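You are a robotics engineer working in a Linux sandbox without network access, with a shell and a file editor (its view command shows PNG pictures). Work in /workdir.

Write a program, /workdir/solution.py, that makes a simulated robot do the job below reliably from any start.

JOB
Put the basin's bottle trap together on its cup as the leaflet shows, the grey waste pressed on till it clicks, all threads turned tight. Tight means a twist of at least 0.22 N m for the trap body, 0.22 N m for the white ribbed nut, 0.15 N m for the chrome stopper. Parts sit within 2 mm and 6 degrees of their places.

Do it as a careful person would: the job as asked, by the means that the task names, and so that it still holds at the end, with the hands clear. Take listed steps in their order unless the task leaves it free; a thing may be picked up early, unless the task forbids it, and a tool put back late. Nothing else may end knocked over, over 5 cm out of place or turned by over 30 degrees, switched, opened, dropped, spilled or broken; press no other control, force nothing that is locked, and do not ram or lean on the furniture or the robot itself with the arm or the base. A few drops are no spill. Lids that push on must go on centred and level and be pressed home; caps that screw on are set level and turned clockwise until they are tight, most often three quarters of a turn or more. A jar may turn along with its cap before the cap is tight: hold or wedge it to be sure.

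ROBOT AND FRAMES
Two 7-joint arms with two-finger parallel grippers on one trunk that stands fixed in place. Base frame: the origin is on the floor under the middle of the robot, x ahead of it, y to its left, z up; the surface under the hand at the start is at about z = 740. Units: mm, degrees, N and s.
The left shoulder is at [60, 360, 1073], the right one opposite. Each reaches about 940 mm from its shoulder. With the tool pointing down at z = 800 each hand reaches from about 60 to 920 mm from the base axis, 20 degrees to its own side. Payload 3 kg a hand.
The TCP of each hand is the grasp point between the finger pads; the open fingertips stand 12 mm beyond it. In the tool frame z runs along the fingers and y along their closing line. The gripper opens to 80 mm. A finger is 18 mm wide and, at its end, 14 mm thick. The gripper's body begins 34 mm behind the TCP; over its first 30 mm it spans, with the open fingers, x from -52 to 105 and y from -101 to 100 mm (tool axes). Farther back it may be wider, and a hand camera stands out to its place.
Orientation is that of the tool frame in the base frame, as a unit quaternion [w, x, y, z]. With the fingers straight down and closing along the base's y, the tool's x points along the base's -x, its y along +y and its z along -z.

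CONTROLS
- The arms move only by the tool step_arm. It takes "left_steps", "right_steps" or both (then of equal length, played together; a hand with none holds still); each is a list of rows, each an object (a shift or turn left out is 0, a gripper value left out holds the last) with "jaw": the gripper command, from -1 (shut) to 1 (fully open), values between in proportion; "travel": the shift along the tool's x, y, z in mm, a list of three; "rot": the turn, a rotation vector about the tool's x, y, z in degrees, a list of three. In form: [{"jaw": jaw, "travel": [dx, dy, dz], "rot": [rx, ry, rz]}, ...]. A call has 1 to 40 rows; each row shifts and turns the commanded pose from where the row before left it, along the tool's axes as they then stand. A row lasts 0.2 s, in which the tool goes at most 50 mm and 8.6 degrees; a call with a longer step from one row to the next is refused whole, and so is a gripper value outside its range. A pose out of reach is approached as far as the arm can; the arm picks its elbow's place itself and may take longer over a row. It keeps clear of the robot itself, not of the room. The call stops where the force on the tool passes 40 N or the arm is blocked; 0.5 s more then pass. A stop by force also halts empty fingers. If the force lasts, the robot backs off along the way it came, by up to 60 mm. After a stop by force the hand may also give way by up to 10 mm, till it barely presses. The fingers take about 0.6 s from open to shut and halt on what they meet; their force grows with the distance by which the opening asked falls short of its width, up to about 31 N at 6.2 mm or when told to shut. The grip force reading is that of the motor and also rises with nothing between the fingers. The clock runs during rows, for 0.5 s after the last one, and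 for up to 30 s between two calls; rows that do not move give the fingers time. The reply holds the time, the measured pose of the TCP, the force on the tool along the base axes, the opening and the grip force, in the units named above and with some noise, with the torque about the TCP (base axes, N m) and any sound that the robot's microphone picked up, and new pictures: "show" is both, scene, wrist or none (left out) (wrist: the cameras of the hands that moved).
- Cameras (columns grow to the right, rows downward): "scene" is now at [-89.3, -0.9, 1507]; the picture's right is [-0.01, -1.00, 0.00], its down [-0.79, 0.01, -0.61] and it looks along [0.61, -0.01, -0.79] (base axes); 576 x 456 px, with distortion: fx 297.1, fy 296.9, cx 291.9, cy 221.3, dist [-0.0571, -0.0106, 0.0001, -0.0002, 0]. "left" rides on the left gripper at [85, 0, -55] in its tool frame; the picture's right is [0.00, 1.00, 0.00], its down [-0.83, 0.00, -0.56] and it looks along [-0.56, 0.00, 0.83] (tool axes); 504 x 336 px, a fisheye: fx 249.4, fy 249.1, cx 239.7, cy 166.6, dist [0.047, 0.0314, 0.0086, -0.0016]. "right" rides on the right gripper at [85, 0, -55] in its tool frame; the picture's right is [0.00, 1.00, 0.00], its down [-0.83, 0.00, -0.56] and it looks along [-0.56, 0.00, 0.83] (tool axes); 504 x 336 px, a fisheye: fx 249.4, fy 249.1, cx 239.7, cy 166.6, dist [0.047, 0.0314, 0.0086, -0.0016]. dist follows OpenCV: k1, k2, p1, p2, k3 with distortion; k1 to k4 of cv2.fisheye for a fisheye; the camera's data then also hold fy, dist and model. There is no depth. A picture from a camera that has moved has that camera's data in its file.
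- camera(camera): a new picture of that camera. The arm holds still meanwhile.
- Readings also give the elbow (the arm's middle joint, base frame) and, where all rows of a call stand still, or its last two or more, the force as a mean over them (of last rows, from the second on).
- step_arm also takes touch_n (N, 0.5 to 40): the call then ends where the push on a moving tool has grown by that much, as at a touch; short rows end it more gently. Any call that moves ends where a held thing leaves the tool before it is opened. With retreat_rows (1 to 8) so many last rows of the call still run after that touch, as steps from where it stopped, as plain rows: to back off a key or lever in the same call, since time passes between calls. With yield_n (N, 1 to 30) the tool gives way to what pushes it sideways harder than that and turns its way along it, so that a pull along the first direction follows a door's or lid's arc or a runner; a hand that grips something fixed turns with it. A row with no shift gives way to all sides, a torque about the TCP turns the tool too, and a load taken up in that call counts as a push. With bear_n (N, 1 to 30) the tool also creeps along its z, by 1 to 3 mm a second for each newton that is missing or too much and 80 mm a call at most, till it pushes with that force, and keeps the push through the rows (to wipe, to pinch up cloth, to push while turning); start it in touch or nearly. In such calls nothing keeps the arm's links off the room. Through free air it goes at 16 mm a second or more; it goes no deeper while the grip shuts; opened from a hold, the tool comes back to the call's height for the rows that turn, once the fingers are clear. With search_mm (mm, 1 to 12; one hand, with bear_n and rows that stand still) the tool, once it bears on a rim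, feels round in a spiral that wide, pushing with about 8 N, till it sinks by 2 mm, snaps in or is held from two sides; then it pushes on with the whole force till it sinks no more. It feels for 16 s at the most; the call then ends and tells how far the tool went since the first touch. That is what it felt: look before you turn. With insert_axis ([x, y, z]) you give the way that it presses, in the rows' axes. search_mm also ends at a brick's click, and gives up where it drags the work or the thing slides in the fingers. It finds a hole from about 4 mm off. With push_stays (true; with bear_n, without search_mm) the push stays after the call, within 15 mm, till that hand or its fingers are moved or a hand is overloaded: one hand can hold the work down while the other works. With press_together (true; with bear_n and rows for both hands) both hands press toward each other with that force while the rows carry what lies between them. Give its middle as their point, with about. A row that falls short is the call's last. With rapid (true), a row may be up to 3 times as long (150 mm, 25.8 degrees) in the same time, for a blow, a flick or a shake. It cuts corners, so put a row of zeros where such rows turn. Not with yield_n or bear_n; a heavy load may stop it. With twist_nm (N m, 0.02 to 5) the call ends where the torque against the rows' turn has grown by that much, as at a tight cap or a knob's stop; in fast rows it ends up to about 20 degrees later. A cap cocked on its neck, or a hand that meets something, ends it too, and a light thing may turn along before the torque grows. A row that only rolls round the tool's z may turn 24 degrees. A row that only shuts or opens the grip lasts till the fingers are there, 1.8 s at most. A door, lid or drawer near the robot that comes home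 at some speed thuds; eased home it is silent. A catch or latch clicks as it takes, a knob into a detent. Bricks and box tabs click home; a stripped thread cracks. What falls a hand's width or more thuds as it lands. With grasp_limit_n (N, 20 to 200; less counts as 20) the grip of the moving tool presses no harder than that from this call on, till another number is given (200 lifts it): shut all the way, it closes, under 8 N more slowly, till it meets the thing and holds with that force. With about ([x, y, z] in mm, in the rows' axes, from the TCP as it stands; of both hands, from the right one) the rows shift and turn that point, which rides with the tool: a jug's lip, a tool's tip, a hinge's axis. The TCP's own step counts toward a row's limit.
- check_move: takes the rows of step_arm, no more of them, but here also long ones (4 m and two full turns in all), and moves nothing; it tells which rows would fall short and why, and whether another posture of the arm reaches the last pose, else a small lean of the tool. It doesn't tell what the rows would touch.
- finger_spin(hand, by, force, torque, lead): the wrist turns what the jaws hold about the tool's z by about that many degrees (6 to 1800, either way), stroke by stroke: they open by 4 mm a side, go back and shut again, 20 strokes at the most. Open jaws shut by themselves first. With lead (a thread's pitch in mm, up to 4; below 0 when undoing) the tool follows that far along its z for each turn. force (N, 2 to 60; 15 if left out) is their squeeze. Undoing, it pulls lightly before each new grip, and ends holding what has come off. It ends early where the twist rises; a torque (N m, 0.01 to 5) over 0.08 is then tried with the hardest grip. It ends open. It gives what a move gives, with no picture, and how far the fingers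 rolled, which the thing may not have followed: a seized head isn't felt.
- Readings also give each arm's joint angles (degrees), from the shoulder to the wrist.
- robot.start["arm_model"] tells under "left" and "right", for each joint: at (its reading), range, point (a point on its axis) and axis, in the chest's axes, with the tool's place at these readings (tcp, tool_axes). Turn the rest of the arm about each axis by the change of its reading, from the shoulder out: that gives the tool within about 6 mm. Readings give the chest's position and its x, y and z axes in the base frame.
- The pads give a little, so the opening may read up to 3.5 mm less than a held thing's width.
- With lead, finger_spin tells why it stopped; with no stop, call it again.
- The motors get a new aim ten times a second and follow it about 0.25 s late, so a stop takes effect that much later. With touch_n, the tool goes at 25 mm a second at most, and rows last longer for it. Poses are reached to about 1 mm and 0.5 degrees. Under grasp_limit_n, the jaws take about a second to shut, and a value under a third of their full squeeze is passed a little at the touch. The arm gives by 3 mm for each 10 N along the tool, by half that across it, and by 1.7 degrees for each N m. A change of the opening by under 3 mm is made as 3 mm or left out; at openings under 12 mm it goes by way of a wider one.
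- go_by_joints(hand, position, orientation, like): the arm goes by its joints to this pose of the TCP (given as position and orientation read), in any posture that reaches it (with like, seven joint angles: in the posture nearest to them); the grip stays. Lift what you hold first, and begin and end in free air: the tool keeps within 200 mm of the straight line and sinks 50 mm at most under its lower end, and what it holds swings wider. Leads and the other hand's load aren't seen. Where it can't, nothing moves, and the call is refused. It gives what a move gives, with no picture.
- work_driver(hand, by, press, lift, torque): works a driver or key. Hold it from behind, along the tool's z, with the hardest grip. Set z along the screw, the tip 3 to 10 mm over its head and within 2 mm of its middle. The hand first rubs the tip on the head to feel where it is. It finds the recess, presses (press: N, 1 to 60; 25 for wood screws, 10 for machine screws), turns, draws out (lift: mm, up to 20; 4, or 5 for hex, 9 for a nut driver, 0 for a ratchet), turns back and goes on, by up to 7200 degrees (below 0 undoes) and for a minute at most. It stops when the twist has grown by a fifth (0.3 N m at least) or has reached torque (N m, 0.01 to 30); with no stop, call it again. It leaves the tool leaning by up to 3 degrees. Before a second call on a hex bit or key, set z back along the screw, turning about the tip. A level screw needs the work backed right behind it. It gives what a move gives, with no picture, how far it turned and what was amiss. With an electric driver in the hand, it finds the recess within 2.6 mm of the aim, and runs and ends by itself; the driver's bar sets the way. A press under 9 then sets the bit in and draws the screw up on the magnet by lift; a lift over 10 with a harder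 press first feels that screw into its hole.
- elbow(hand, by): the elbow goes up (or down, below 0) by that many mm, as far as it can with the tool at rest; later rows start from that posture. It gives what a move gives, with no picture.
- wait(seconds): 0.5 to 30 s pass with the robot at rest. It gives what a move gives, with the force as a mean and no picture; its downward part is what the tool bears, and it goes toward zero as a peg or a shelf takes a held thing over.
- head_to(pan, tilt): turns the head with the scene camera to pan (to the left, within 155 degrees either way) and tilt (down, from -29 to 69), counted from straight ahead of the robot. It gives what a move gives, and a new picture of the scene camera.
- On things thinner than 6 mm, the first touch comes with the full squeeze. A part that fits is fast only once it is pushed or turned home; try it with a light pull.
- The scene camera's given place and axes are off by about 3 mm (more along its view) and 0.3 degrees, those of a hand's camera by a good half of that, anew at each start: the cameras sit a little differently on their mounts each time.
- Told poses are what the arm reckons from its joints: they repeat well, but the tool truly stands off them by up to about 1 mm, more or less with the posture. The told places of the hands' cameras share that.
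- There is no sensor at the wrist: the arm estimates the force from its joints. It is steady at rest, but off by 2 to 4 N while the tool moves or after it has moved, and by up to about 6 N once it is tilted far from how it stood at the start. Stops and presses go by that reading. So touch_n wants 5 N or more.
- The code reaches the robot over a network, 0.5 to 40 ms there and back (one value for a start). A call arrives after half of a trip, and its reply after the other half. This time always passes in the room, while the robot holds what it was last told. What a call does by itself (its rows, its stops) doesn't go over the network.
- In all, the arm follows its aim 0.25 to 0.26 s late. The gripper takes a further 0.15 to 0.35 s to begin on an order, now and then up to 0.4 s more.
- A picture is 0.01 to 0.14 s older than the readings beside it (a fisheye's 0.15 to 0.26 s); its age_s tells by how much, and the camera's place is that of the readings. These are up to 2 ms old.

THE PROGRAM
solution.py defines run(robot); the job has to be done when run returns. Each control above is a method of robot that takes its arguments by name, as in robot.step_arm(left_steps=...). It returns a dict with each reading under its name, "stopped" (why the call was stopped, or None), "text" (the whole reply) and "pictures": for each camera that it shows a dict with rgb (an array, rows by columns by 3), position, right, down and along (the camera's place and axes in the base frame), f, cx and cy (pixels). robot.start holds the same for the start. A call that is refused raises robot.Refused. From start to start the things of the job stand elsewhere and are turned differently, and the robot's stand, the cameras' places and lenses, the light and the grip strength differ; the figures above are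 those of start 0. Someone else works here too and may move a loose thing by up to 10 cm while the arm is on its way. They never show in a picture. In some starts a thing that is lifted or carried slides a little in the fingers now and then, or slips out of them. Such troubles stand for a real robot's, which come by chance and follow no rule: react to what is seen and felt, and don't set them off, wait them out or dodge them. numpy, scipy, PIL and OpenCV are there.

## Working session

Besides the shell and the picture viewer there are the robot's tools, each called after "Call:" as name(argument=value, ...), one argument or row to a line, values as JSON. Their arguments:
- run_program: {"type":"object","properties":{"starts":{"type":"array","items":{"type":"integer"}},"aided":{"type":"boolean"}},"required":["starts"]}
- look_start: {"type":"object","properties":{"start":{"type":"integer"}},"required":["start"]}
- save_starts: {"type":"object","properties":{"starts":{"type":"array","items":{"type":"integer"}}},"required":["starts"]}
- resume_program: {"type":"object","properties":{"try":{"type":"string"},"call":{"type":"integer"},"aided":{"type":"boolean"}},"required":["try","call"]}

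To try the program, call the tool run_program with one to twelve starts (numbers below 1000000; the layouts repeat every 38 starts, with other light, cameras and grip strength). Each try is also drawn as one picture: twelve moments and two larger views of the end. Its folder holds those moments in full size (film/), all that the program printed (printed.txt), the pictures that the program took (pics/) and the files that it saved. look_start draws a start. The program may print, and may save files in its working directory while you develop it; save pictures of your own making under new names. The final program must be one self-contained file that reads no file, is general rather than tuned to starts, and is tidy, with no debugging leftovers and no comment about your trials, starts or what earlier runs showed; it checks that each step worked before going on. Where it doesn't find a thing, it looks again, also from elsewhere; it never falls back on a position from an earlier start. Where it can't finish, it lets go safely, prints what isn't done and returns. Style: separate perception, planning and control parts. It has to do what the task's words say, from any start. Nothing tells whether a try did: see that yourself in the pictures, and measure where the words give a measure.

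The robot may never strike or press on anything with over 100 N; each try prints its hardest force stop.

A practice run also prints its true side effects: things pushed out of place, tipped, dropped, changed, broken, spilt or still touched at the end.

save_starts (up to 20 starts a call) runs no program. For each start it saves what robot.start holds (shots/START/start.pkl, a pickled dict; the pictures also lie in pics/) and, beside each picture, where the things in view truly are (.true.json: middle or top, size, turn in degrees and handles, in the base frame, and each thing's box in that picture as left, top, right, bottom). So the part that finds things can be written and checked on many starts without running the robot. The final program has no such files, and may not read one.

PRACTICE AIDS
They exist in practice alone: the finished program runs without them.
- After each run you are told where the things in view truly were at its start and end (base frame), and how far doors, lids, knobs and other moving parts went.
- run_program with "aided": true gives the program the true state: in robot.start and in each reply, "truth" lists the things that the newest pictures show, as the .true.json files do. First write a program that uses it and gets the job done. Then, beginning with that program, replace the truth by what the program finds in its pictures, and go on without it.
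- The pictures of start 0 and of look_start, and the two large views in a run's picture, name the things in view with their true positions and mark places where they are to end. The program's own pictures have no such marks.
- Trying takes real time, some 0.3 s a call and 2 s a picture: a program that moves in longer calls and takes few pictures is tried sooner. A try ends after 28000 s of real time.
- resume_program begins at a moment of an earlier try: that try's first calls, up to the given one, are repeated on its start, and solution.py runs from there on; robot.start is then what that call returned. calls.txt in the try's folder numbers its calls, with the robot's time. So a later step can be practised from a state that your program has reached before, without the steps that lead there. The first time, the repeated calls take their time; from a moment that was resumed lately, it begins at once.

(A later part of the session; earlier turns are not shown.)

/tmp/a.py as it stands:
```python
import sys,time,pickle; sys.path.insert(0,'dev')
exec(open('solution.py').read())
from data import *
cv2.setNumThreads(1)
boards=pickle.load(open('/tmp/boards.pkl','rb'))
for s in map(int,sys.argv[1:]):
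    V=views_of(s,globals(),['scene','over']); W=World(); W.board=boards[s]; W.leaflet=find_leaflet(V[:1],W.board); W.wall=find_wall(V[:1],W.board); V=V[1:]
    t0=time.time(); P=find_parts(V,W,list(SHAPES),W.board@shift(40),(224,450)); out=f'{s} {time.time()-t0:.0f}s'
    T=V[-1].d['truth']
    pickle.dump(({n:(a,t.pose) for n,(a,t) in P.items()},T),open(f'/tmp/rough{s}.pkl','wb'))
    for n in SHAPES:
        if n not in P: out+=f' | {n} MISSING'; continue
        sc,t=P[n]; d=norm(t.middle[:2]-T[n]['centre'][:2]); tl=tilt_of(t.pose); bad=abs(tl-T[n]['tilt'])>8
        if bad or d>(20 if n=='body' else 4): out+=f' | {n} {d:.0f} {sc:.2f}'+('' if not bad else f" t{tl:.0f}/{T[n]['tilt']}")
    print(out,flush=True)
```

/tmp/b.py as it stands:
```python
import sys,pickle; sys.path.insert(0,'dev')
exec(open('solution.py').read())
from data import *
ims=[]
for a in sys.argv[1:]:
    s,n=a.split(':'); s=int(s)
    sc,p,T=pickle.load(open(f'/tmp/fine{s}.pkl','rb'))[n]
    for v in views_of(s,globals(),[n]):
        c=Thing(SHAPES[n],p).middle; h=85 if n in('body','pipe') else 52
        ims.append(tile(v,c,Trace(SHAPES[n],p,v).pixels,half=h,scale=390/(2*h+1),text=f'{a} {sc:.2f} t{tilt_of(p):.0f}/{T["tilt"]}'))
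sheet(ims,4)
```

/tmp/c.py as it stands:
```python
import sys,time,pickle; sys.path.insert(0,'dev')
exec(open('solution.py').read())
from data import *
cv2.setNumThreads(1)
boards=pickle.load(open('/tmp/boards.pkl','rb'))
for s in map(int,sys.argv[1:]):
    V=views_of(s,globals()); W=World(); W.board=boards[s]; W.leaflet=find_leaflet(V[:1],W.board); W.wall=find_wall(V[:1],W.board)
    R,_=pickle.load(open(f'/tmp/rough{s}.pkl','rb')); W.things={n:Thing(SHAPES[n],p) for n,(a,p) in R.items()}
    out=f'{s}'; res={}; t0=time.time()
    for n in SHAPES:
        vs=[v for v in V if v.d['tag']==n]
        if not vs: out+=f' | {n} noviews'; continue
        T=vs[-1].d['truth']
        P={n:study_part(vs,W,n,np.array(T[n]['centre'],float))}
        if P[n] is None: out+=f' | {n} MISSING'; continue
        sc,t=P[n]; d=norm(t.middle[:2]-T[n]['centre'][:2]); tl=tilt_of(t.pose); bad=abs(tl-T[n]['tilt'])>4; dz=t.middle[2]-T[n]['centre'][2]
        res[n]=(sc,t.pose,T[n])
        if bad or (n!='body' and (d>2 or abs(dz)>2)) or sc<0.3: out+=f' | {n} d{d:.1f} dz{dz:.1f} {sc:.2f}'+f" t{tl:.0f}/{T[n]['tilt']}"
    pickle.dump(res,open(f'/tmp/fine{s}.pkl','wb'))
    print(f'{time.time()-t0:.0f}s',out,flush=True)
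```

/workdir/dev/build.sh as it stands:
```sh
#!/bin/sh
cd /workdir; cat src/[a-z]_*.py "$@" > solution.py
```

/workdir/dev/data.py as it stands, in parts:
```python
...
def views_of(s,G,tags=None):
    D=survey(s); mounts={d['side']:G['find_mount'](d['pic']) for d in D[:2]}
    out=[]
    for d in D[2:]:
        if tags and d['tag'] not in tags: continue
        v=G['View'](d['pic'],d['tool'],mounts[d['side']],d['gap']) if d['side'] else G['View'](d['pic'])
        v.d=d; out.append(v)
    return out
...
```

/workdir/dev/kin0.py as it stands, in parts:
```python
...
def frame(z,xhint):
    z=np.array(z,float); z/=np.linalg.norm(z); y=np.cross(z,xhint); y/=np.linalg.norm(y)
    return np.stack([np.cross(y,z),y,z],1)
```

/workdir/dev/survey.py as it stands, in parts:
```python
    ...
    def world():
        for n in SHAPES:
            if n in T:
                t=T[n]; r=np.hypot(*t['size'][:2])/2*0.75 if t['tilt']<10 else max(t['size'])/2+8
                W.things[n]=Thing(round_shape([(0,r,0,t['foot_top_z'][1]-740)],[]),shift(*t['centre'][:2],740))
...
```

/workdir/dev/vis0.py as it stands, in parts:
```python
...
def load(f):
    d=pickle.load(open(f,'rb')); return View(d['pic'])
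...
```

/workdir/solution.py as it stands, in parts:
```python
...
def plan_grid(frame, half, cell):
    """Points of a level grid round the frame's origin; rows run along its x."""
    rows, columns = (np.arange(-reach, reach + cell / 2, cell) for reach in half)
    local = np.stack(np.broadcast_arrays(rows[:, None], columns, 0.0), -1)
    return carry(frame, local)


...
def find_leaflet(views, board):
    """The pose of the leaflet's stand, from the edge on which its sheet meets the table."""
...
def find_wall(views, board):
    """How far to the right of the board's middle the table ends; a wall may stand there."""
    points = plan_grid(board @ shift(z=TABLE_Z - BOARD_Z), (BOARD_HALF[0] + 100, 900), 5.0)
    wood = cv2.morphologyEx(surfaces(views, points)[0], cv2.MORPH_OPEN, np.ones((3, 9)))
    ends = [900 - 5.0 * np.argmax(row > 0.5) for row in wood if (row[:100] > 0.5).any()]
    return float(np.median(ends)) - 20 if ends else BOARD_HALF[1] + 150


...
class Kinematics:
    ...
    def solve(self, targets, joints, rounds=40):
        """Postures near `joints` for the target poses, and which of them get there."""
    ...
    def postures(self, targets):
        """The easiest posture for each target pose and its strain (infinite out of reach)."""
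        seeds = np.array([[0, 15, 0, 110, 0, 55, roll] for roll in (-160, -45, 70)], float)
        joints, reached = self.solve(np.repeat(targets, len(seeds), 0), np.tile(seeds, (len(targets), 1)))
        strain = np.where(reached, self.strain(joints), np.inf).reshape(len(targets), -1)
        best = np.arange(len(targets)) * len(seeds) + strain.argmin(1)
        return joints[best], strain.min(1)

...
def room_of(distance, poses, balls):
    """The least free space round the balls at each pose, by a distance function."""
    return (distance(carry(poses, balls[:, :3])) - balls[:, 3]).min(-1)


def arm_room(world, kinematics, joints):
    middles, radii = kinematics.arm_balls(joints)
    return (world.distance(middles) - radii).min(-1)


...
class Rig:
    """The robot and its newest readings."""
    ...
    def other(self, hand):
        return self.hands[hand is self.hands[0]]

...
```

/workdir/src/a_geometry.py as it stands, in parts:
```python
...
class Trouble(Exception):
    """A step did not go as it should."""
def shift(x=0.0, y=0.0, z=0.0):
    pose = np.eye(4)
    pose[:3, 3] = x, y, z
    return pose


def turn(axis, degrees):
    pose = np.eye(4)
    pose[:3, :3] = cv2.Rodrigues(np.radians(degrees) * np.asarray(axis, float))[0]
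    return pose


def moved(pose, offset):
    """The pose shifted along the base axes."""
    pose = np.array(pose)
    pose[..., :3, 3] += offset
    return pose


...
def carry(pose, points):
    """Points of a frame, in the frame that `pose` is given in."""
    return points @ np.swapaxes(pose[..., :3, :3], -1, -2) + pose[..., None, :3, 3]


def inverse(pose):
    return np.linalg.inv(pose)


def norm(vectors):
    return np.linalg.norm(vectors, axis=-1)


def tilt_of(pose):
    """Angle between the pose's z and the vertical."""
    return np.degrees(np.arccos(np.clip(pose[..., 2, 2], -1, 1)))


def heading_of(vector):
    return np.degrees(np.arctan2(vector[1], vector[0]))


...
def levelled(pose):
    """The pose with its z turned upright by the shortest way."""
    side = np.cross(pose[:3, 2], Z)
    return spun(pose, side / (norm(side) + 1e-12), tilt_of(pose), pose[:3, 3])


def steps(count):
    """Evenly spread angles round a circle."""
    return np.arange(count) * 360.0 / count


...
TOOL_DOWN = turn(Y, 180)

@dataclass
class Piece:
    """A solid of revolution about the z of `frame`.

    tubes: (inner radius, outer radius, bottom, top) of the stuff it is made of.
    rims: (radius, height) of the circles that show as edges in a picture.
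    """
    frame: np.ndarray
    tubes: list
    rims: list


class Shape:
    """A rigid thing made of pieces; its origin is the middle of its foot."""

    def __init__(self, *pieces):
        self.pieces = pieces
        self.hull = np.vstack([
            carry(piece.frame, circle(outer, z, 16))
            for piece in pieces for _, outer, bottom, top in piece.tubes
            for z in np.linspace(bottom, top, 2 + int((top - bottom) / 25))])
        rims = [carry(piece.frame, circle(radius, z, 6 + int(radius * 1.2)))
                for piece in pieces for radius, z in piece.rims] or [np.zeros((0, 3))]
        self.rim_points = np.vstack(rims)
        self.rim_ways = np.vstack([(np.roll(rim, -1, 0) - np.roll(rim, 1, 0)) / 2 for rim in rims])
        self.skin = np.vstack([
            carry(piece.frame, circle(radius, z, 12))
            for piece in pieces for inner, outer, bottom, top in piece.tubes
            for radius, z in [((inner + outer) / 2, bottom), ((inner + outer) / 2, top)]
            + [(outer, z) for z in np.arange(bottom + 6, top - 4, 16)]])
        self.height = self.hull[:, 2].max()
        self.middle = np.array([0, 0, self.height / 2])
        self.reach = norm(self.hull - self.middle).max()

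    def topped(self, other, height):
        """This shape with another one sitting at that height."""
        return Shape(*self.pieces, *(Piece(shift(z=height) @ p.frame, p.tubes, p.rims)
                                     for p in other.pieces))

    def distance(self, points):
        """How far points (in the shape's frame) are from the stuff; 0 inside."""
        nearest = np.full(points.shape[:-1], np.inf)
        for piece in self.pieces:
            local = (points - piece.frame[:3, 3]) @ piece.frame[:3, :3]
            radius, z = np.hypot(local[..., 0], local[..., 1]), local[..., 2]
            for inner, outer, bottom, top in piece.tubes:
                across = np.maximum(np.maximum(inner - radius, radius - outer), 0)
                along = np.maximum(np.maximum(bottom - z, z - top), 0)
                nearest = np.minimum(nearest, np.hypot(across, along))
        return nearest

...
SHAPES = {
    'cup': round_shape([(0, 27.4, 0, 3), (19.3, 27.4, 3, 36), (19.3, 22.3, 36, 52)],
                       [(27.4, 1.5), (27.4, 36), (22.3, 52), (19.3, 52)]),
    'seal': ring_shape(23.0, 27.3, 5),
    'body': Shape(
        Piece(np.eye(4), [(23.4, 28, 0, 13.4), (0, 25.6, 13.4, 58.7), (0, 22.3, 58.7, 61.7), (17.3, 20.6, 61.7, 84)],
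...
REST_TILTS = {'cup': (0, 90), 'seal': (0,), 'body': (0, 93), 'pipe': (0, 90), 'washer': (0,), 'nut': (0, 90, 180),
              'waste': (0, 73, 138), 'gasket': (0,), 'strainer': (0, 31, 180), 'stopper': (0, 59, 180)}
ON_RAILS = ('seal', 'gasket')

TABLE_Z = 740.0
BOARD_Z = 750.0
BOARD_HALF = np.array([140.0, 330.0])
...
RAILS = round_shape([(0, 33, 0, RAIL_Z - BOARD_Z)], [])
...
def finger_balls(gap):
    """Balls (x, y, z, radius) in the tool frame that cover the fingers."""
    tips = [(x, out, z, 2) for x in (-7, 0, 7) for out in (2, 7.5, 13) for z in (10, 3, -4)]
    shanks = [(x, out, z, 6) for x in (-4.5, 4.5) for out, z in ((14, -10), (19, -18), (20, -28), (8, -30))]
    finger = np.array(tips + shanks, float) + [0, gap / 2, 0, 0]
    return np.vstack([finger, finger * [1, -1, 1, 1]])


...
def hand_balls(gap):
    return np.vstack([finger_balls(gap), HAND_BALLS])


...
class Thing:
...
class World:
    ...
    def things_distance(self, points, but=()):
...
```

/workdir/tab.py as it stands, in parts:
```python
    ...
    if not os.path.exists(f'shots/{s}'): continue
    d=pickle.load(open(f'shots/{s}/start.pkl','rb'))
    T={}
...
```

```bash
cd /workdir && mkdir -p dev/ref && cp /tmp/boards.pkl /tmp/fine*.pkl /tmp/rough*.pkl /tmp/a.py /tmp/b.py /tmp/c.py dev/ref/ && python3 - <<'E'
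p='src/a_geometry.py'; s=open(p).read()
s=s.replace('''    def distance(self, points):
        """How far points (in the shape's frame) are from the stuff; 0 inside."""''','''    def crown(self, depth=30):
        """The round top of this shape, down to that depth."""
        pieces = []
        for piece in self.pieces:
            cut = self.height - depth - piece.frame[2, 3]
            tubes = [(inner, outer, max(bottom, cut), top) for inner, outer, bottom, top in piece.tubes if top > cut]
            if tubes and tilt_of(piece.frame) < 1:
                pieces.append(Piece(piece.frame, tubes, [rim for rim in piece.rims if rim[1] > cut]))
        return Shape(*pieces)

    def distance(self, points):
        """How far points (in the shape's frame) are from the stuff; 0 inside."""''')
s=s.replace('''TABLE_Z = 740.0''','''
@dataclass
class Part:
    """How a part is handled. Heights count from its own foot, but for `lands` and `seat`."""
    title: str
    lands: float              # how high over the cup's foot it stops when it is put on
    seat: float               # how high it sits in the end
    grip: float               # height of the TCP in a straight grip
    pivot: float              # height about which a slanted grip is turned
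    width: float              # finger gap when it is held
    aside: float = 0.0        # how far off its axis a ring is gripped by its wall
    soft: bool = False        # it squashes between the fingers
    press: tuple = None       # finger gap and height of the face for pressing it home
    pitch: float = None       # of its thread
    tight: float = None       # the twist that it must have

    @property
    def opening(self):
        return 68.0 if self.soft else 16.0 if self.aside else self.width + 16


# In the leaflet's order.
PARTS = {
    'cup': Part('trap cup', 0, 0, 30, 24, 53),
    'seal': Part('red seal', 50.5, 36, 13.5, 4, 5, aside=24.2, press=(46.5, 5)),
    'body': Part('trap body', 47, 41, 77, 73, 40.7, pitch=2.0, tight=0.22),
    'pipe': Part('chrome pipe', 81, 81, 82, 76, 30.8, press=(14, 92)),
    'washer': Part('blue washer', 169, 125, 16, 7, 5.5, aside=17.5, press=(33.5, 9)),
    'nut': Part('white ribbed nut', 122, 116, 25, 17, 50, pitch=2.0, tight=0.22),
    'waste': Part('grey waste', 160, 155, 29, 27, 54.6, press=(43, 29)),
    'gasket': Part('black gasket', 188, 184, 12.5, 4, 32, soft=True, press=(43, 6)),
    'strainer': Part('chrome strainer', 186, 182, 16, 10, 55, press=(24, 12)),
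    'stopper': Part('chrome stopper', 202, 194, 22, 17, 35.2, pitch=1.25, tight=0.15),
}

TABLE_Z = 740.0''')
open(p,'w').write(s)
E
cat > src/c_plans.py <<'E'


FINGER_COUNT = len(finger_balls(0))
MOST_LEAN = 52                # of the tool, when it picks a part up or sets it down
STAND_OFF = 55                # how far back along the tool a hand waits before it grips
HOLDER_STAND_OFF = 130


def lean_of(tools):
    return 180 - tilt_of(tools)


def crowding(world, tools, balls, but=()):
    """The cost of having things close to the hand at each pose; infinite where it would hit one."""
    room = room_of(lambda points: world.things_distance(points, but), tools, balls)
    return np.where(room < 4, np.inf, (np.maximum(22 - room, 0) / 7) ** 2)


def clears_floor(distance, tools, balls):
    return ((room_of(distance, tools, balls[:FINGER_COUNT]) > 0.3)
            & (room_of(distance, tools, balls[FINGER_COUNT:]) > 5))


def cheapest(world, hand, tools, costs, stand_offs):
    """(cost, index, posture at its stand-off) of the best of some tool poses, or None."""
    order = np.argsort(costs)[:min(np.isfinite(costs).sum(), 120)]
    if not len(order):
        return None
    joints, strain = hand.kinematics.postures(tools[order])
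    waiting, reached = hand.kinematics.solve(stand_offs[order], joints)
    room = np.minimum(*(arm_room(world, hand.kinematics, posture) for posture in (joints, waiting)))
    total = np.where(reached & (room > 10), costs[order] + strain + hand.kinematics.strain(waiting), np.inf)
    best = total.argmin()
    return (total[best], order[best], waiting[best]) if np.isfinite(total[best]) else None


def grip_pose(name, heading=0.0, slant=0.0):
    """The tool in a part's frame."""
    part = PARTS[name]
    return (turn(Z, heading) @ shift(0, part.aside, part.pivot) @ turn(Y, slant)
            @ shift(z=part.grip - part.pivot) @ TOOL_DOWN)


def restings(name, grip):
    """The poses in which a part held in this grip can be set on a floor at height 0, the most upright first."""
    shape, balls = SHAPES[name], hand_balls(PARTS[name].opening)
    for tilt, side in itertools.product(REST_TILTS[name], (90, -90)):
        pose = turn(Y, tilt) @ turn(Z, side - heading_of(grip[:3, 1])) @ shift(*-shape.middle)
        pose = moved(pose, -carry(pose, shape.hull)[:, 2].min() * Z)
        if lean_of(pose @ grip) < MOST_LEAN + 6 and clears_floor(lambda points: points[..., 2], pose @ grip, balls):
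            yield pose


def plan_pick(world, hand, name):
    """(cost, grip, posture at the stand-off), or None.

    A straight grip is best. Failing that, a slanted one serves to set the part down more upright or more freely.
    """
    thing, balls = world.things[name], hand_balls(PARTS[name].opening)
    grips, costs = [], []
    for slant in np.arange(-135, 136, 7.5):
        tilts = [tilt_of(pose) for pose in restings(name, grip_pose(name, slant=slant))
                 if lean_of(pose @ grip_pose(name, slant=slant)) < MOST_LEAN]
        if tilts and tilts[0] < max(tilt_of(thing.pose) - 30, 1):
            grips += [grip_pose(name, heading, slant) for heading in steps(36)]
            costs += [25 * (slant != 0) + tilts[0] / 3 + ((abs(slant) - tilts[0]) / 25) ** 2] * 36
    grips, costs = np.array(grips), np.array(costs)
    tools = thing.pose @ grips
    fair = (lean_of(tools) < MOST_LEAN) & (abs(tools[:, 2, 1]) < 0.45)
    grips, tools = grips[fair], tools[fair]
    costs = costs[fair] + (lean_of(tools) / 25) ** 2 + (tools[:, 2, 1] / 0.12) ** 2
    if name == 'body':
        costs += 2 * (1 + grips[:, 0, 0])     # its outlet is best kept out of the camera's view
    for back in (0, 15, 35, STAND_OFF):
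        costs += crowding(world, tools @ shift(z=-back), balls, but=[name]) / 4
        costs += crowding(world, moved(tools, back * Z), balls, but=[name]) / 4
        costs[room_of(thing.distance, tools @ shift(z=-back), balls) < 0.5] = np.inf
    costs[~clears_floor(world.floor_distance, tools, balls)] = np.inf
    best = cheapest(world, hand, tools, costs, tools @ shift(z=-STAND_OFF))
    return best and (best[0], grips[best[1]], best[2])


def board_spots(world, margin):
    return plan_grid(world.board, BOARD_HALF - margin, 15).reshape(-1, 3)


def elbow_room(world, spots, but=()):
    """How far spots on the board are from everything that stands up from it."""
    distances = [world.things_distance(spots + height * Z, but) for height in (5, 30, 80)]
    return np.min(distances + [rails.distance(spots) for rails in world.rails], 0)


def plan_work_spots(world, hands):
    """Spots on the board with their costs for building the trap: in easy reach of both hands, with room round them."""
    spots = board_spots(world, 50)
    spots = spots[abs(spots[:, 1]) < 200]
    costs = (np.maximum(105 - elbow_room(world, spots, but=['cup']), 0) / 20) ** 2 + (spots[:, 1] / 120) ** 2
    for hand in hands:
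        tools = np.array([shift(*spot + 270 * Z) @ TOOL_DOWN for spot in spots])
        costs += hand.kinematics.postures(tools)[1]
    return spots, costs


def plan_spare_spots(world, name, near):
    """Spots on the board with their costs for setting a part down."""
    spots = board_spots(world, 15 + SHAPES[name].reach * 0.8)
    room = elbow_room(world, spots, but=[name]) - SHAPES[name].reach
    return spots, np.where(room > 5, (np.maximum(60 - room, 0) / 25) ** 2 + norm(spots - near) / 200, np.inf)


def plan_set_down(world, hand, name, spots, spot_costs):
    """The tool pose at which the held part rests on one of the spots and a posture above it, or None."""
    grip, balls = inverse(hand.load.pose), hand_balls(PARTS[name].opening)
    order = np.argsort(spot_costs)[:50]
    for resting in restings(name, grip):
        tools = np.array([shift(*spots[i]) @ turn(Z, heading) @ resting @ grip for i in order for heading in steps(18)])
        costs = np.repeat(spot_costs[order], 18) + crowding(world, tools, hand.balls())
        for away in (tools, tools @ shift(z=-STAND_OFF), moved(tools, STAND_OFF * Z)):
            costs += crowding(world, away, balls) / 2
        best = cheapest(world, hand, tools, costs, moved(tools, STAND_OFF * Z))
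        if best:
            return tools[best[1]], best[2]
    return None


def plan_over(world, hand, goal, grip, wound_up=False):
    """A tool pose and posture for a grip on something at `goal`, turned about its axis as suits the arm.

    `wound_up` asks for much room to turn the wrist clockwise.
    """
    tools = np.array([goal @ turn(Z, heading) @ grip for heading in steps(24)])
    joints, costs = hand.kinematics.postures(tools)
    costs += abs(joints[:, 6] - (WOUND_UP if wound_up else -20)) / 60 + crowding(world, tools, hand.balls(), but=['cup'])
    if not np.isfinite(costs.min()):
        raise Trouble(f'the {hand.side} hand cannot get over the cup')
    return tools[costs.argmin()], joints[costs.argmin()]


WOUND_UP, RUN_OUT = 90, -180    # the last joint's angles at the ends of a stroke
TIGHTENING_TURN = 45
# Heights over the cup's foot at which the trap can be held against the twist on each thread.
HOLDS = {'body': (18, 25), 'nut': (18, 25, 50, 65, 85), 'stopper': (18, 25, 50, 65, 85, 127, 167)}


def plan_hold(world, hand, holder, name):
    """How the holder keeps the trap still while the hand tightens a part, or None.

    It gives the hand's tool pose on the part, how far the hand must lift the trap for the holder to fit,
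    the holder's tool pose, and its posture at the stand-off.
    """
    trap, balls = world.things['cup'], hand_balls(80)
    grips = np.array([turn(Z, heading) @ shift(z=height) @ turn(Y, 90 + pitch) @ turn(Z, roll) @ shift(z=-3)
                      for height in HOLDS[name] for heading in steps(24) for pitch in (0, 7, 14, 21)
                      for roll in (0, 180)])
    room = np.min([room_of(trap.shape.distance, grips @ shift(z=-back), hand_balls(gap))
                   for back, gap in ((0, 68), (0, 80), (25, 80), (50, 80))], 0)
    grips, own_costs = grips[room > 3], np.maximum(6 - room[room > 3], 0)
    top = trap.pose @ shift(z=PARTS[name].seat + PARTS[name].grip)
    turned = hand.joints[6] - np.arange(WOUND_UP, RUN_OUT + TIGHTENING_TURN, -15)
    tops = np.array([moved(levelled(hand.pose @ TOOL_DOWN), top[:3, 3] - hand.pose[:3, 3]) @ TOOL_DOWN @ turn(Z, degrees)
                     for degrees in turned])
    swept = hand_balls(PARTS[name].opening)
    swept = np.vstack([np.c_[carry(turn(Z, degrees), swept[:, :3]), swept[:, 3]]
                       for degrees in np.linspace(0, TIGHTENING_TURN, 4)])
    for lift in (0, 45, 70, 100, 130):
        tools = moved(trap.pose, lift * Z) @ grips
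        costs = own_costs + sum(crowding(world, tools @ shift(z=-back), balls, but=['cup'])
                                for back in np.linspace(0, HOLDER_STAND_OFF, 5)) / 3
        costs[room_of(world.floor_distance, tools, balls) < 10] = np.inf
        costs[tools[:, 1, 2] * (1 if holder.side == 'right' else -1) < 0.1] = np.inf
        while (best := cheapest(world, holder, tools, costs, tools @ shift(z=-HOLDER_STAND_OFF))) and best[0] < 12:
            middles = carry(tools[best[1]], balls[:, :3]) - lift * Z
            room = room_of(lambda points: (norm(points[..., None, :] - middles) - balls[:, 3]).min(-1), tops, swept)
            if room.max() > 14:
                return tops[room.argmax()], lift, tools[best[1]], best[2]
            costs[best[1]] = np.inf
    return None
E
cat > /tmp/p.py <<'E'
import sys,time,pickle; sys.path.insert(0,'dev')
exec(open('solution.py').read())
from data import *
class R: pass
boards=pickle.load(open('dev/ref/boards.pkl','rb'))
def setup(s):
    r=R(); r.start=pickle.load(open(f'shots/{s}/start.pkl','rb')); rig=Rig(r); W=rig.world
    V=views_of(s,globals(),['scene']); W.board=boards[s]; W.leaflet=find_leaflet(V,W.board); W.wall=find_wall(V,W.board)
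    F=pickle.load(open(f'dev/ref/fine{s}.pkl','rb')); W.things={n:Thing(SHAPES[n],F[n][1]) for n in F}
    W.rails=[Thing(RAILS,shift(*W.things[n].pose[:2,3],BOARD_Z)) for n in ON_RAILS]
    return rig,W
def put(h,pose,q,gap):
    h.rig.readings.update({f'{h.side}_position':pose[:3,3],f'{h.side}_orientation':np.roll(Rotation.from_matrix(pose[:3,:3]).as_quat(),1),f'{h.side}_joint angles':q,f'{h.side}_finger_gap':gap})
for s in map(int,sys.argv[1:]):
    rig,W=setup(s); out=f'{s}'; t0=time.time(); rng=np.random.default_rng(s)
    for n in PARTS:
        if n not in W.things: out+=f' | {n} UNKNOWN'; continue
        for k in range(4):
            plans=[(p,h) for h in rig.hands if (p:=plan_pick(W,h,n))]
            if not plans: out+=f' | {n} NOPICK t{tilt_of(W.things[n].pose):.0f}'; break
            (c,g,q),h=min(plans,key=lambda x:x[0][0]); tool=W.things[n].pose@g; sl=lean_of(g)
            if sl>1 or c>9: out+=f' | {n} {h.side[0]} c{c:.0f} sl{sl:.0f} ln{lean_of(tool):.0f}'
            h.load=Thing(SHAPES[n],inverse(g)); put(h,tool,q,PARTS[n].width); th=W.things.pop(n)
            if sl<1 and n!='cup': break
            sp=plan_work_spots(W,rig.hands) if n=='cup' else plan_spare_spots(W,n,th.middle)
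            p=plan_set_down(W,h,n,*sp)
            if p is None: out+=' NOSET'; break
            W.things[n]=Thing(SHAPES[n],p[0]@h.load.pose)
            if n=='cup': out+=f' spot {p[0][:2,3].round()} room {elbow_room(W,W.things[n].pose[None,:3,3],["cup"])[0]:.0f}'; break
        h.load=None
        if n=='cup': continue
        W.things.pop(n,None); tr=W.things['cup']; tr.shape=tr.shape.topped(SHAPES[n],PARTS[n].seat)
        try: tool,q=plan_over(W,h,tr.pose@shift(z=PARTS[n].seat+20),grip_pose(n),True)
        except Trouble: out+=f' | {n} NOOVER'; continue
        if PARTS[n].pitch:
            tr.pose=tr.pose@turn(Z,rng.uniform(0,360)); put(h,tool,q,60)
            p=plan_hold(W,h,rig.other(h),n)
            out+=f' | {n} NOHOLD' if p is None else f' H[{p[1]} z{p[2][2,3]-750-p[1]:.0f} {"up" if p[2][2,0]>0 else "dn"}]'
    print(f'{time.time()-t0:.0f}s',out,flush=True)
E
dev/build.sh; export OMP_NUM_THREADS=1 OPENBLAS_NUM_THREADS=1; python3 /tmp/p.py 0 22 6 & python3 /tmp/p.py 20 32 23; wait
```

```text
6s 20 spot [534. 106.] room 105 | body l c34 sl45 ln48 H[45 z25 up] H[45 z25 up] | stopper NOPICK t59 H[0 z128 dn]
7s 0 spot [482.   6.] room 106 | body l c33 sl45 ln40 H[45 z25 up] H[45 z25 up] | strainer l c10 sl0 ln0 H[0 z167 dn]
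5s 22 spot [659.  -1.] room 124 | body NOPICK t104 H[45 z25 up] H[45 z86 dn] | waste NOPICK t138 H[0 z128 dn]
8s 32 spot [495.  -1.] room 111 | body l c34 sl45 ln48 H[45 z25 up] | pipe r c32 sl45 ln45 H[45 z25 up] H[0 z127 dn]
5s 23 spot [693. 103.] room 99 | body r c37 sl45 ln48 H[45 z25 up] H[45 z25 up] | waste NOPICK t138 H[0 z128 dn]
7s 6 spot [699.   0.] room 128 | body NOPICK t93 H[45 z25 up] | washer r c26 sl22 ln6 H[45 z66 dn] H[0 z128 dn]
```

```bash
cd /workdir; ls; wc -l src/*.py; cat dev/build.sh
```

```text
dev
pics
runs
shots
solution.py
src
start0
tab.py
tab2.py
v.png
v2.png
v3.png
  360 src/a_geometry.py
  252 src/b_perception.py
  224 src/b_search.py
  136 src/c_planning.py
  177 src/c_plans.py
  139 src/d_control.py
 1288 total
#!/bin/sh
cd /workdir; cat src/[a-z]_*.py "$@" > solution.py
```

```bash
cd /workdir; cat src/a_geometry.py
```

```text
"""Puts a basin's bottle trap together on its cup with a two-armed robot.

The file has five parts: geometry and shapes, perception, planning, control, and
the job itself. Units are mm, degrees, N and N m. A pose is a 4x4 matrix (or a
stack of them), in the base frame unless it says otherwise.
"""
import itertools
from dataclasses import dataclass

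import cv2
import numpy as np
from scipy.spatial.transform import Rotation

# ======================================================================
# Geometry and shapes
# ======================================================================

X, Y, Z = np.eye(3)


class Trouble(Exception):
    """A step did not go as it should."""


def shift(x=0.0, y=0.0, z=0.0):
    pose = np.eye(4)
    pose[:3, 3] = x, y, z
    return pose


def turn(axis, degrees):
    pose = np.eye(4)
    pose[:3, :3] = cv2.Rodrigues(np.radians(degrees) * np.asarray(axis, float))[0]
    return pose


def moved(pose, offset):
    """The pose shifted along the base axes."""
    pose = np.array(pose)
    pose[..., :3, 3] += offset
    return pose


def spun(pose, axis, degrees, about):
    """The pose turned about a line through the point `about`."""
    return moved(turn(axis, degrees) @ moved(pose, -about), about)


def carry(pose, points):
    """Points of a frame, in the frame that `pose` is given in."""
    return points @ np.swapaxes(pose[..., :3, :3], -1, -2) + pose[..., None, :3, 3]


def inverse(pose):
    return np.linalg.inv(pose)


def norm(vectors):
    return np.linalg.norm(vectors, axis=-1)


def tilt_of(pose):
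    """Angle between the pose's z and the vertical."""
    return np.degrees(np.arccos(np.clip(pose[..., 2, 2], -1, 1)))


def heading_of(vector):
    return np.degrees(np.arctan2(vector[1], vector[0]))


def axis_angle(first, second):
    """Angle between the z axes of two poses."""
    return tilt_of(inverse(first) @ second)


def levelled(pose):
    """The pose with its z turned upright by the shortest way."""
    side = np.cross(pose[:3, 2], Z)
    return spun(pose, side / (norm(side) + 1e-12), tilt_of(pose), pose[:3, 3])


def steps(count):
    """Evenly spread angles round a circle."""
    return np.arange(count) * 360.0 / count


def circle(radius, z, count):
    angles = np.radians(steps(count))
    return np.c_[radius * np.cos(angles), radius * np.sin(angles), np.full(count, z)]


TOOL_DOWN = turn(Y, 180)


@dataclass
class Piece:
    """A solid of revolution about the z of `frame`.

    tubes: (inner radius, outer radius, bottom, top) of the stuff it is made of.
    rims: (radius, height) of the circles that show as edges in a picture.
    """
    frame: np.ndarray
    tubes: list
    rims: list


class Shape:
    """A rigid thing made of pieces; its origin is the middle of its foot."""

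    def __init__(self, *pieces):
        self.pieces = pieces
        self.hull = np.vstack([
            carry(piece.frame, circle(outer, z, 16))
            for piece in pieces for _, outer, bottom, top in piece.tubes
            for z in np.linspace(bottom, top, 2 + int((top - bottom) / 25))])
        rims = [carry(piece.frame, circle(radius, z, 6 + int(radius * 1.2)))
                for piece in pieces for radius, z in piece.rims] or [np.zeros((0, 3))]
        self.rim_points = np.vstack(rims)
        self.rim_ways = np.vstack([(np.roll(rim, -1, 0) - np.roll(rim, 1, 0)) / 2 for rim in rims])
        self.skin = np.vstack([
            carry(piece.frame, circle(radius, z, 12))
            for piece in pieces for inner, outer, bottom, top in piece.tubes
            for radius, z in [((inner + outer) / 2, bottom), ((inner + outer) / 2, top)]
            + [(outer, z) for z in np.arange(bottom + 6, top - 4, 16)]])
        self.height = self.hull[:, 2].max()
        self.middle = np.array([0, 0, self.height / 2])
        self.reach = norm(self.hull - self.middle).max()

    def topped(self, other, height):
        """This shape with another one sitting at that height."""
        return Shape(*self.pieces, *(Piece(shift(z=height) @ p.frame, p.tubes, p.rims)
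                                     for p in other.pieces))

    def crown(self, depth=30):
        """The round top of this shape, down to that depth."""
        pieces = []
        for piece in self.pieces:
            cut = self.height - depth - piece.frame[2, 3]
            tubes = [(inner, outer, max(bottom, cut), top) for inner, outer, bottom, top in piece.tubes if top > cut]
            if tubes and tilt_of(piece.frame) < 1:
                pieces.append(Piece(piece.frame, tubes, [rim for rim in piece.rims if rim[1] > cut]))
        return Shape(*pieces)

    def distance(self, points):
        """How far points (in the shape's frame) are from the stuff; 0 inside."""
        nearest = np.full(points.shape[:-1], np.inf)
        for piece in self.pieces:
            local = (points - piece.frame[:3, 3]) @ piece.frame[:3, :3]
            radius, z = np.hypot(local[..., 0], local[..., 1]), local[..., 2]
            for inner, outer, bottom, top in piece.tubes:
                across = np.maximum(np.maximum(inner - radius, radius - outer), 0)
                along = np.maximum(np.maximum(bottom - z, z - top), 0)
                nearest = np.minimum(nearest, np.hypot(across, along))
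        return nearest

    def outline(self, eye):
        """Points on the edges that show from the eye, and the stretch of edge each stands for."""
        points, ways = [self.rim_points], [self.rim_ways]
        for piece in self.pieces:
            x, y, _ = (eye - piece.frame[:3, 3]) @ piece.frame[:3, :3]
            for _, outer, bottom, top in piece.tubes:
                count = int((top - bottom) / 4.5)
                if count > 1 and np.hypot(x, y) > outer + 1:
                    angles = np.arctan2(y, x) + np.repeat([-1, 1], count) * np.arccos(outer / np.hypot(x, y))
                    heights = bottom + (top - bottom) * np.tile(np.arange(count) + 0.5, 2) / count
                    points.append(carry(piece.frame, np.c_[outer * np.cos(angles), outer * np.sin(angles), heights]))
                    ways.append(np.tile(piece.frame[:3, 2] * (top - bottom) / count, (2 * count, 1)))
        points, ways = np.vstack(points), np.vstack(ways)
        shown = ~self.hides(points, eye)
        return points[shown], ways[shown]

    def hides(self, points, eye, skin=0.25):
        """Which of the points the shape hides from the eye (both in its frame)."""
        hidden = np.zeros(len(points), bool)
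        for piece in self.pieces:
            start = (points - piece.frame[:3, 3]) @ piece.frame[:3, :3]
            way = (eye - points) @ piece.frame[:3, :3] + 1e-9
            inner, outer, bottom, top = np.array(piece.tubes, float).T[:, :, None]
            enter = (bottom + skin - start[:, 2]) / way[:, 2]
            leave = (top - skin - start[:, 2]) / way[:, 2]
            first = np.maximum(np.minimum(enter, leave), 0)
            last = np.minimum(np.maximum(enter, leave), 1)
            a = way[:, 0] ** 2 + way[:, 1] ** 2
            b = start[:, 0] * way[:, 0] + start[:, 1] * way[:, 1]
            c = start[:, 0] ** 2 + start[:, 1] ** 2
            closest = np.minimum(np.maximum(-b / a, first), last)
            near, at_first, at_last = ((a * t + 2 * b) * t + c for t in (closest, first, last))
            walled = (np.maximum(at_first, at_last) > (inner + skin) ** 2) | (inner == 0)
            hidden |= ((first < last) & (near < (outer - skin) ** 2) & walled).any(0)
        return hidden


def round_shape(tubes, rims):
    return Shape(Piece(np.eye(4), tubes, rims))


def ring_shape(inner, outer, height):
    return round_shape([(inner, outer, 0, height)],
                       [(r, z) for r in (inner, outer) for z in (0, height)])


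SHAPES = {
    'cup': round_shape([(0, 27.4, 0, 3), (19.3, 27.4, 3, 36), (19.3, 22.3, 36, 52)],
                       [(27.4, 1.5), (27.4, 36), (22.3, 52), (19.3, 52)]),
    'seal': ring_shape(23.0, 27.3, 5),
    'body': Shape(
        Piece(np.eye(4), [(23.4, 28, 0, 13.4), (0, 25.6, 13.4, 58.7), (0, 22.3, 58.7, 61.7), (17.3, 20.6, 61.7, 84)],
              [(27.7, 0), (24.4, 0), (27.8, 13.4), (25.6, 58.7), (22.3, 61.7), (19.9, 84), (18.1, 84)]),
        Piece(shift(z=36.5) @ turn(Y, 90), [(0, 17.4, 20, 44), (0, 21.2, 44, 57.5)],
              [(21, 44.3), (20.5, 57.5), (15.6, 57.5)])),
    'pipe': ring_shape(12.9, 15.7, 92),
    'washer': ring_shape(16.4, 20.2, 9),
    'nut': round_shape([(21, 25.6, 0, 19), (16.3, 25.6, 19, 22)],
                       [(25.6, 1.2), (21, 0), (25.6, 21.2), (16.3, 22)]),
    'waste': round_shape([(16.6, 20, 0, 25), (16.6, 28, 25, 29), (16.6, 19.5, 29, 33), (0, 16.6, 18, 22),
                          (0, 4, 22, 50)],
                         [(20, 0), (16.6, 0), (28, 25.2), (28, 29), (19.5, 33), (16.6, 33), (3.7, 50)]),
    'gasket': ring_shape(20.5, 27.9, 6),
    'strainer': round_shape([(4, 14, 0, 8.5), (4, 28, 8.5, 12)],
                            [(14, 0), (28, 8.5), (28, 11.4), (4, 12.4)]),
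    'stopper': round_shape([(0, 10, 0, 12.7), (0, 18.1, 12.7, 21), (0, 8, 21, 24)],
                           [(10, 0), (18.1, 12.7), (18.1, 21)]),
}

# The tilts at which each part can rest on a level surface.
REST_TILTS = {'cup': (0, 90), 'seal': (0,), 'body': (0, 93), 'pipe': (0, 90), 'washer': (0,), 'nut': (0, 90, 180),
              'waste': (0, 73, 138), 'gasket': (0,), 'strainer': (0, 31, 180), 'stopper': (0, 59, 180)}
ON_RAILS = ('seal', 'gasket')


@dataclass
class Part:
    """How a part is handled. Heights count from its own foot, but for `lands` and `seat`."""
    title: str
    lands: float              # how high over the cup's foot it stops when it is put on
    seat: float               # how high it sits in the end
    grip: float               # height of the TCP in a straight grip
    pivot: float              # height about which a slanted grip is turned
    width: float              # finger gap when it is held
    aside: float = 0.0        # how far off its axis a ring is gripped by its wall
    soft: bool = False        # it squashes between the fingers
    press: tuple = None       # finger gap and height of the face for pressing it home
    pitch: float = None       # of its thread
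    tight: float = None       # the twist that it must have

    @property
    def opening(self):
        return 68.0 if self.soft else 16.0 if self.aside else self.width + 16


# In the leaflet's order.
PARTS = {
    'cup': Part('trap cup', 0, 0, 30, 24, 53),
    'seal': Part('red seal', 50.5, 36, 13.5, 4, 5, aside=24.2, press=(46.5, 5)),
    'body': Part('trap body', 47, 41, 77, 73, 40.7, pitch=2.0, tight=0.22),
    'pipe': Part('chrome pipe', 81, 81, 82, 76, 30.8, press=(14, 92)),
    'washer': Part('blue washer', 169, 125, 16, 7, 5.5, aside=17.5, press=(33.5, 9)),
    'nut': Part('white ribbed nut', 122, 116, 25, 17, 50, pitch=2.0, tight=0.22),
    'waste': Part('grey waste', 160, 155, 29, 27, 54.6, press=(43, 29)),
    'gasket': Part('black gasket', 188, 184, 12.5, 4, 32, soft=True, press=(43, 6)),
    'strainer': Part('chrome strainer', 186, 182, 16, 10, 55, press=(24, 12)),
    'stopper': Part('chrome stopper', 202, 194, 22, 17, 35.2, pitch=1.25, tight=0.15),
}

TABLE_Z = 740.0
BOARD_Z = 750.0
BOARD_HALF = np.array([140.0, 330.0])
RAIL_Z = 758.0
RAILS = round_shape([(0, 33, 0, RAIL_Z - BOARD_Z)], [])
LEAFLET_HALF = 210.0          # half its width; its origin is the middle of its front edge
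LEAFLET_TOP = np.array([135.0, 265.0])   # how far back and how high its upper edge is
LEAFLET_DEPTH = 193.0


def finger_balls(gap):
    """Balls (x, y, z, radius) in the tool frame that cover the fingers."""
    tips = [(x, out, z, 2) for x in (-7, 0, 7) for out in (2, 7.5, 13) for z in (10, 3, -4)]
    shanks = [(x, out, z, 6) for x in (-4.5, 4.5) for out, z in ((14, -10), (19, -18), (20, -28), (8, -30))]
    finger = np.array(tips + shanks, float) + [0, gap / 2, 0, 0]
    return np.vstack([finger, finger * [1, -1, 1, 1]])


HAND_BALLS = np.array(
    [(x, y, -48, 14) for x in (-13, 0, 13) for y in np.linspace(-87, 87, 13)]      # front of the palm
    + [(0, y, -75, 31) for y in np.linspace(-72, 72, 7)]                           # back of the palm
    + [(-38, 0, -66, 18), (-38, 0, -84, 18)]                                       # cable box
    + [(88, 0, -60, 23), (55, 0, -80, 15)]                                         # camera and its stay
    + [(0, y, -122, 28) for y in (-60, 60)] + [(0, 0, -135, 50), (0, 0, -205, 60)],  # last two links
    float)


def hand_balls(gap):
    return np.vstack([finger_balls(gap), HAND_BALLS])


@dataclass
class Thing:
    shape: Shape
    pose: np.ndarray

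    @property
    def middle(self):
        return carry(self.pose, self.shape.middle[None])[0]

    def distance(self, points):
        local = (points - self.pose[:3, 3]) @ self.pose[:3, :3]
        rough = norm(local - self.shape.middle) - self.shape.reach
        near = rough < 110
        rough[near] = self.shape.distance(local[near])
        return rough


class World:
    """Where everything is known to be."""

    def __init__(self):
        self.board = None
        self.leaflet = None
        self.wall = None          # how far to the right of the board's middle
        self.rails = []
        self.idle_arm = None      # balls round the arm that is not at work
        self.things = {}

    def past_board(self, points):
        """How far points lie outside the board's outline, seen from above; below 0 inside."""
        local = (points - self.board[:3, 3]) @ self.board[:3, :2]
        return (abs(local) - BOARD_HALF).max(-1)

    def floor_at(self, points):
        return np.where(self.past_board(points) < 0, BOARD_Z, TABLE_Z)

    def floor_distance(self, points):
        distance = points[..., 2] - TABLE_Z
        if self.board is not None:
            distance = np.minimum(distance, np.maximum(self.past_board(points), points[..., 2] - BOARD_Z))
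        for rails in self.rails:
            distance = np.minimum(distance, rails.distance(points))
        return distance

    def leaflet_distance(self, points):
        if self.leaflet is None:
            return np.full(points.shape[:-1], np.inf)
        back, side, up = np.moveaxis((points - self.leaflet[:3, 3]) @ self.leaflet[:3, :3], -1, 0)
        face = (up * LEAFLET_TOP[0] - back * LEAFLET_TOP[1]) / norm(LEAFLET_TOP)
        return np.max([face, abs(side) - LEAFLET_HALF, up - LEAFLET_TOP[1], back - LEAFLET_DEPTH], 0) - 10

    def wall_distance(self, points):
        return (points - self.board[:3, 3]) @ self.board[:3, 1] + self.wall

    def things_distance(self, points, but=()):
        distance = np.minimum(self.leaflet_distance(points), self.wall_distance(points))
        for *middle, radius in self.idle_arm if self.idle_arm is not None else ():
            distance = np.minimum(distance, norm(points - middle) - radius)
        for name, thing in self.things.items():
            if name not in but:
                distance = np.minimum(distance, thing.distance(points))
        return distance

    def distance(self, points, but=()):
        return np.minimum(self.floor_distance(points), self.things_distance(points, but))
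```

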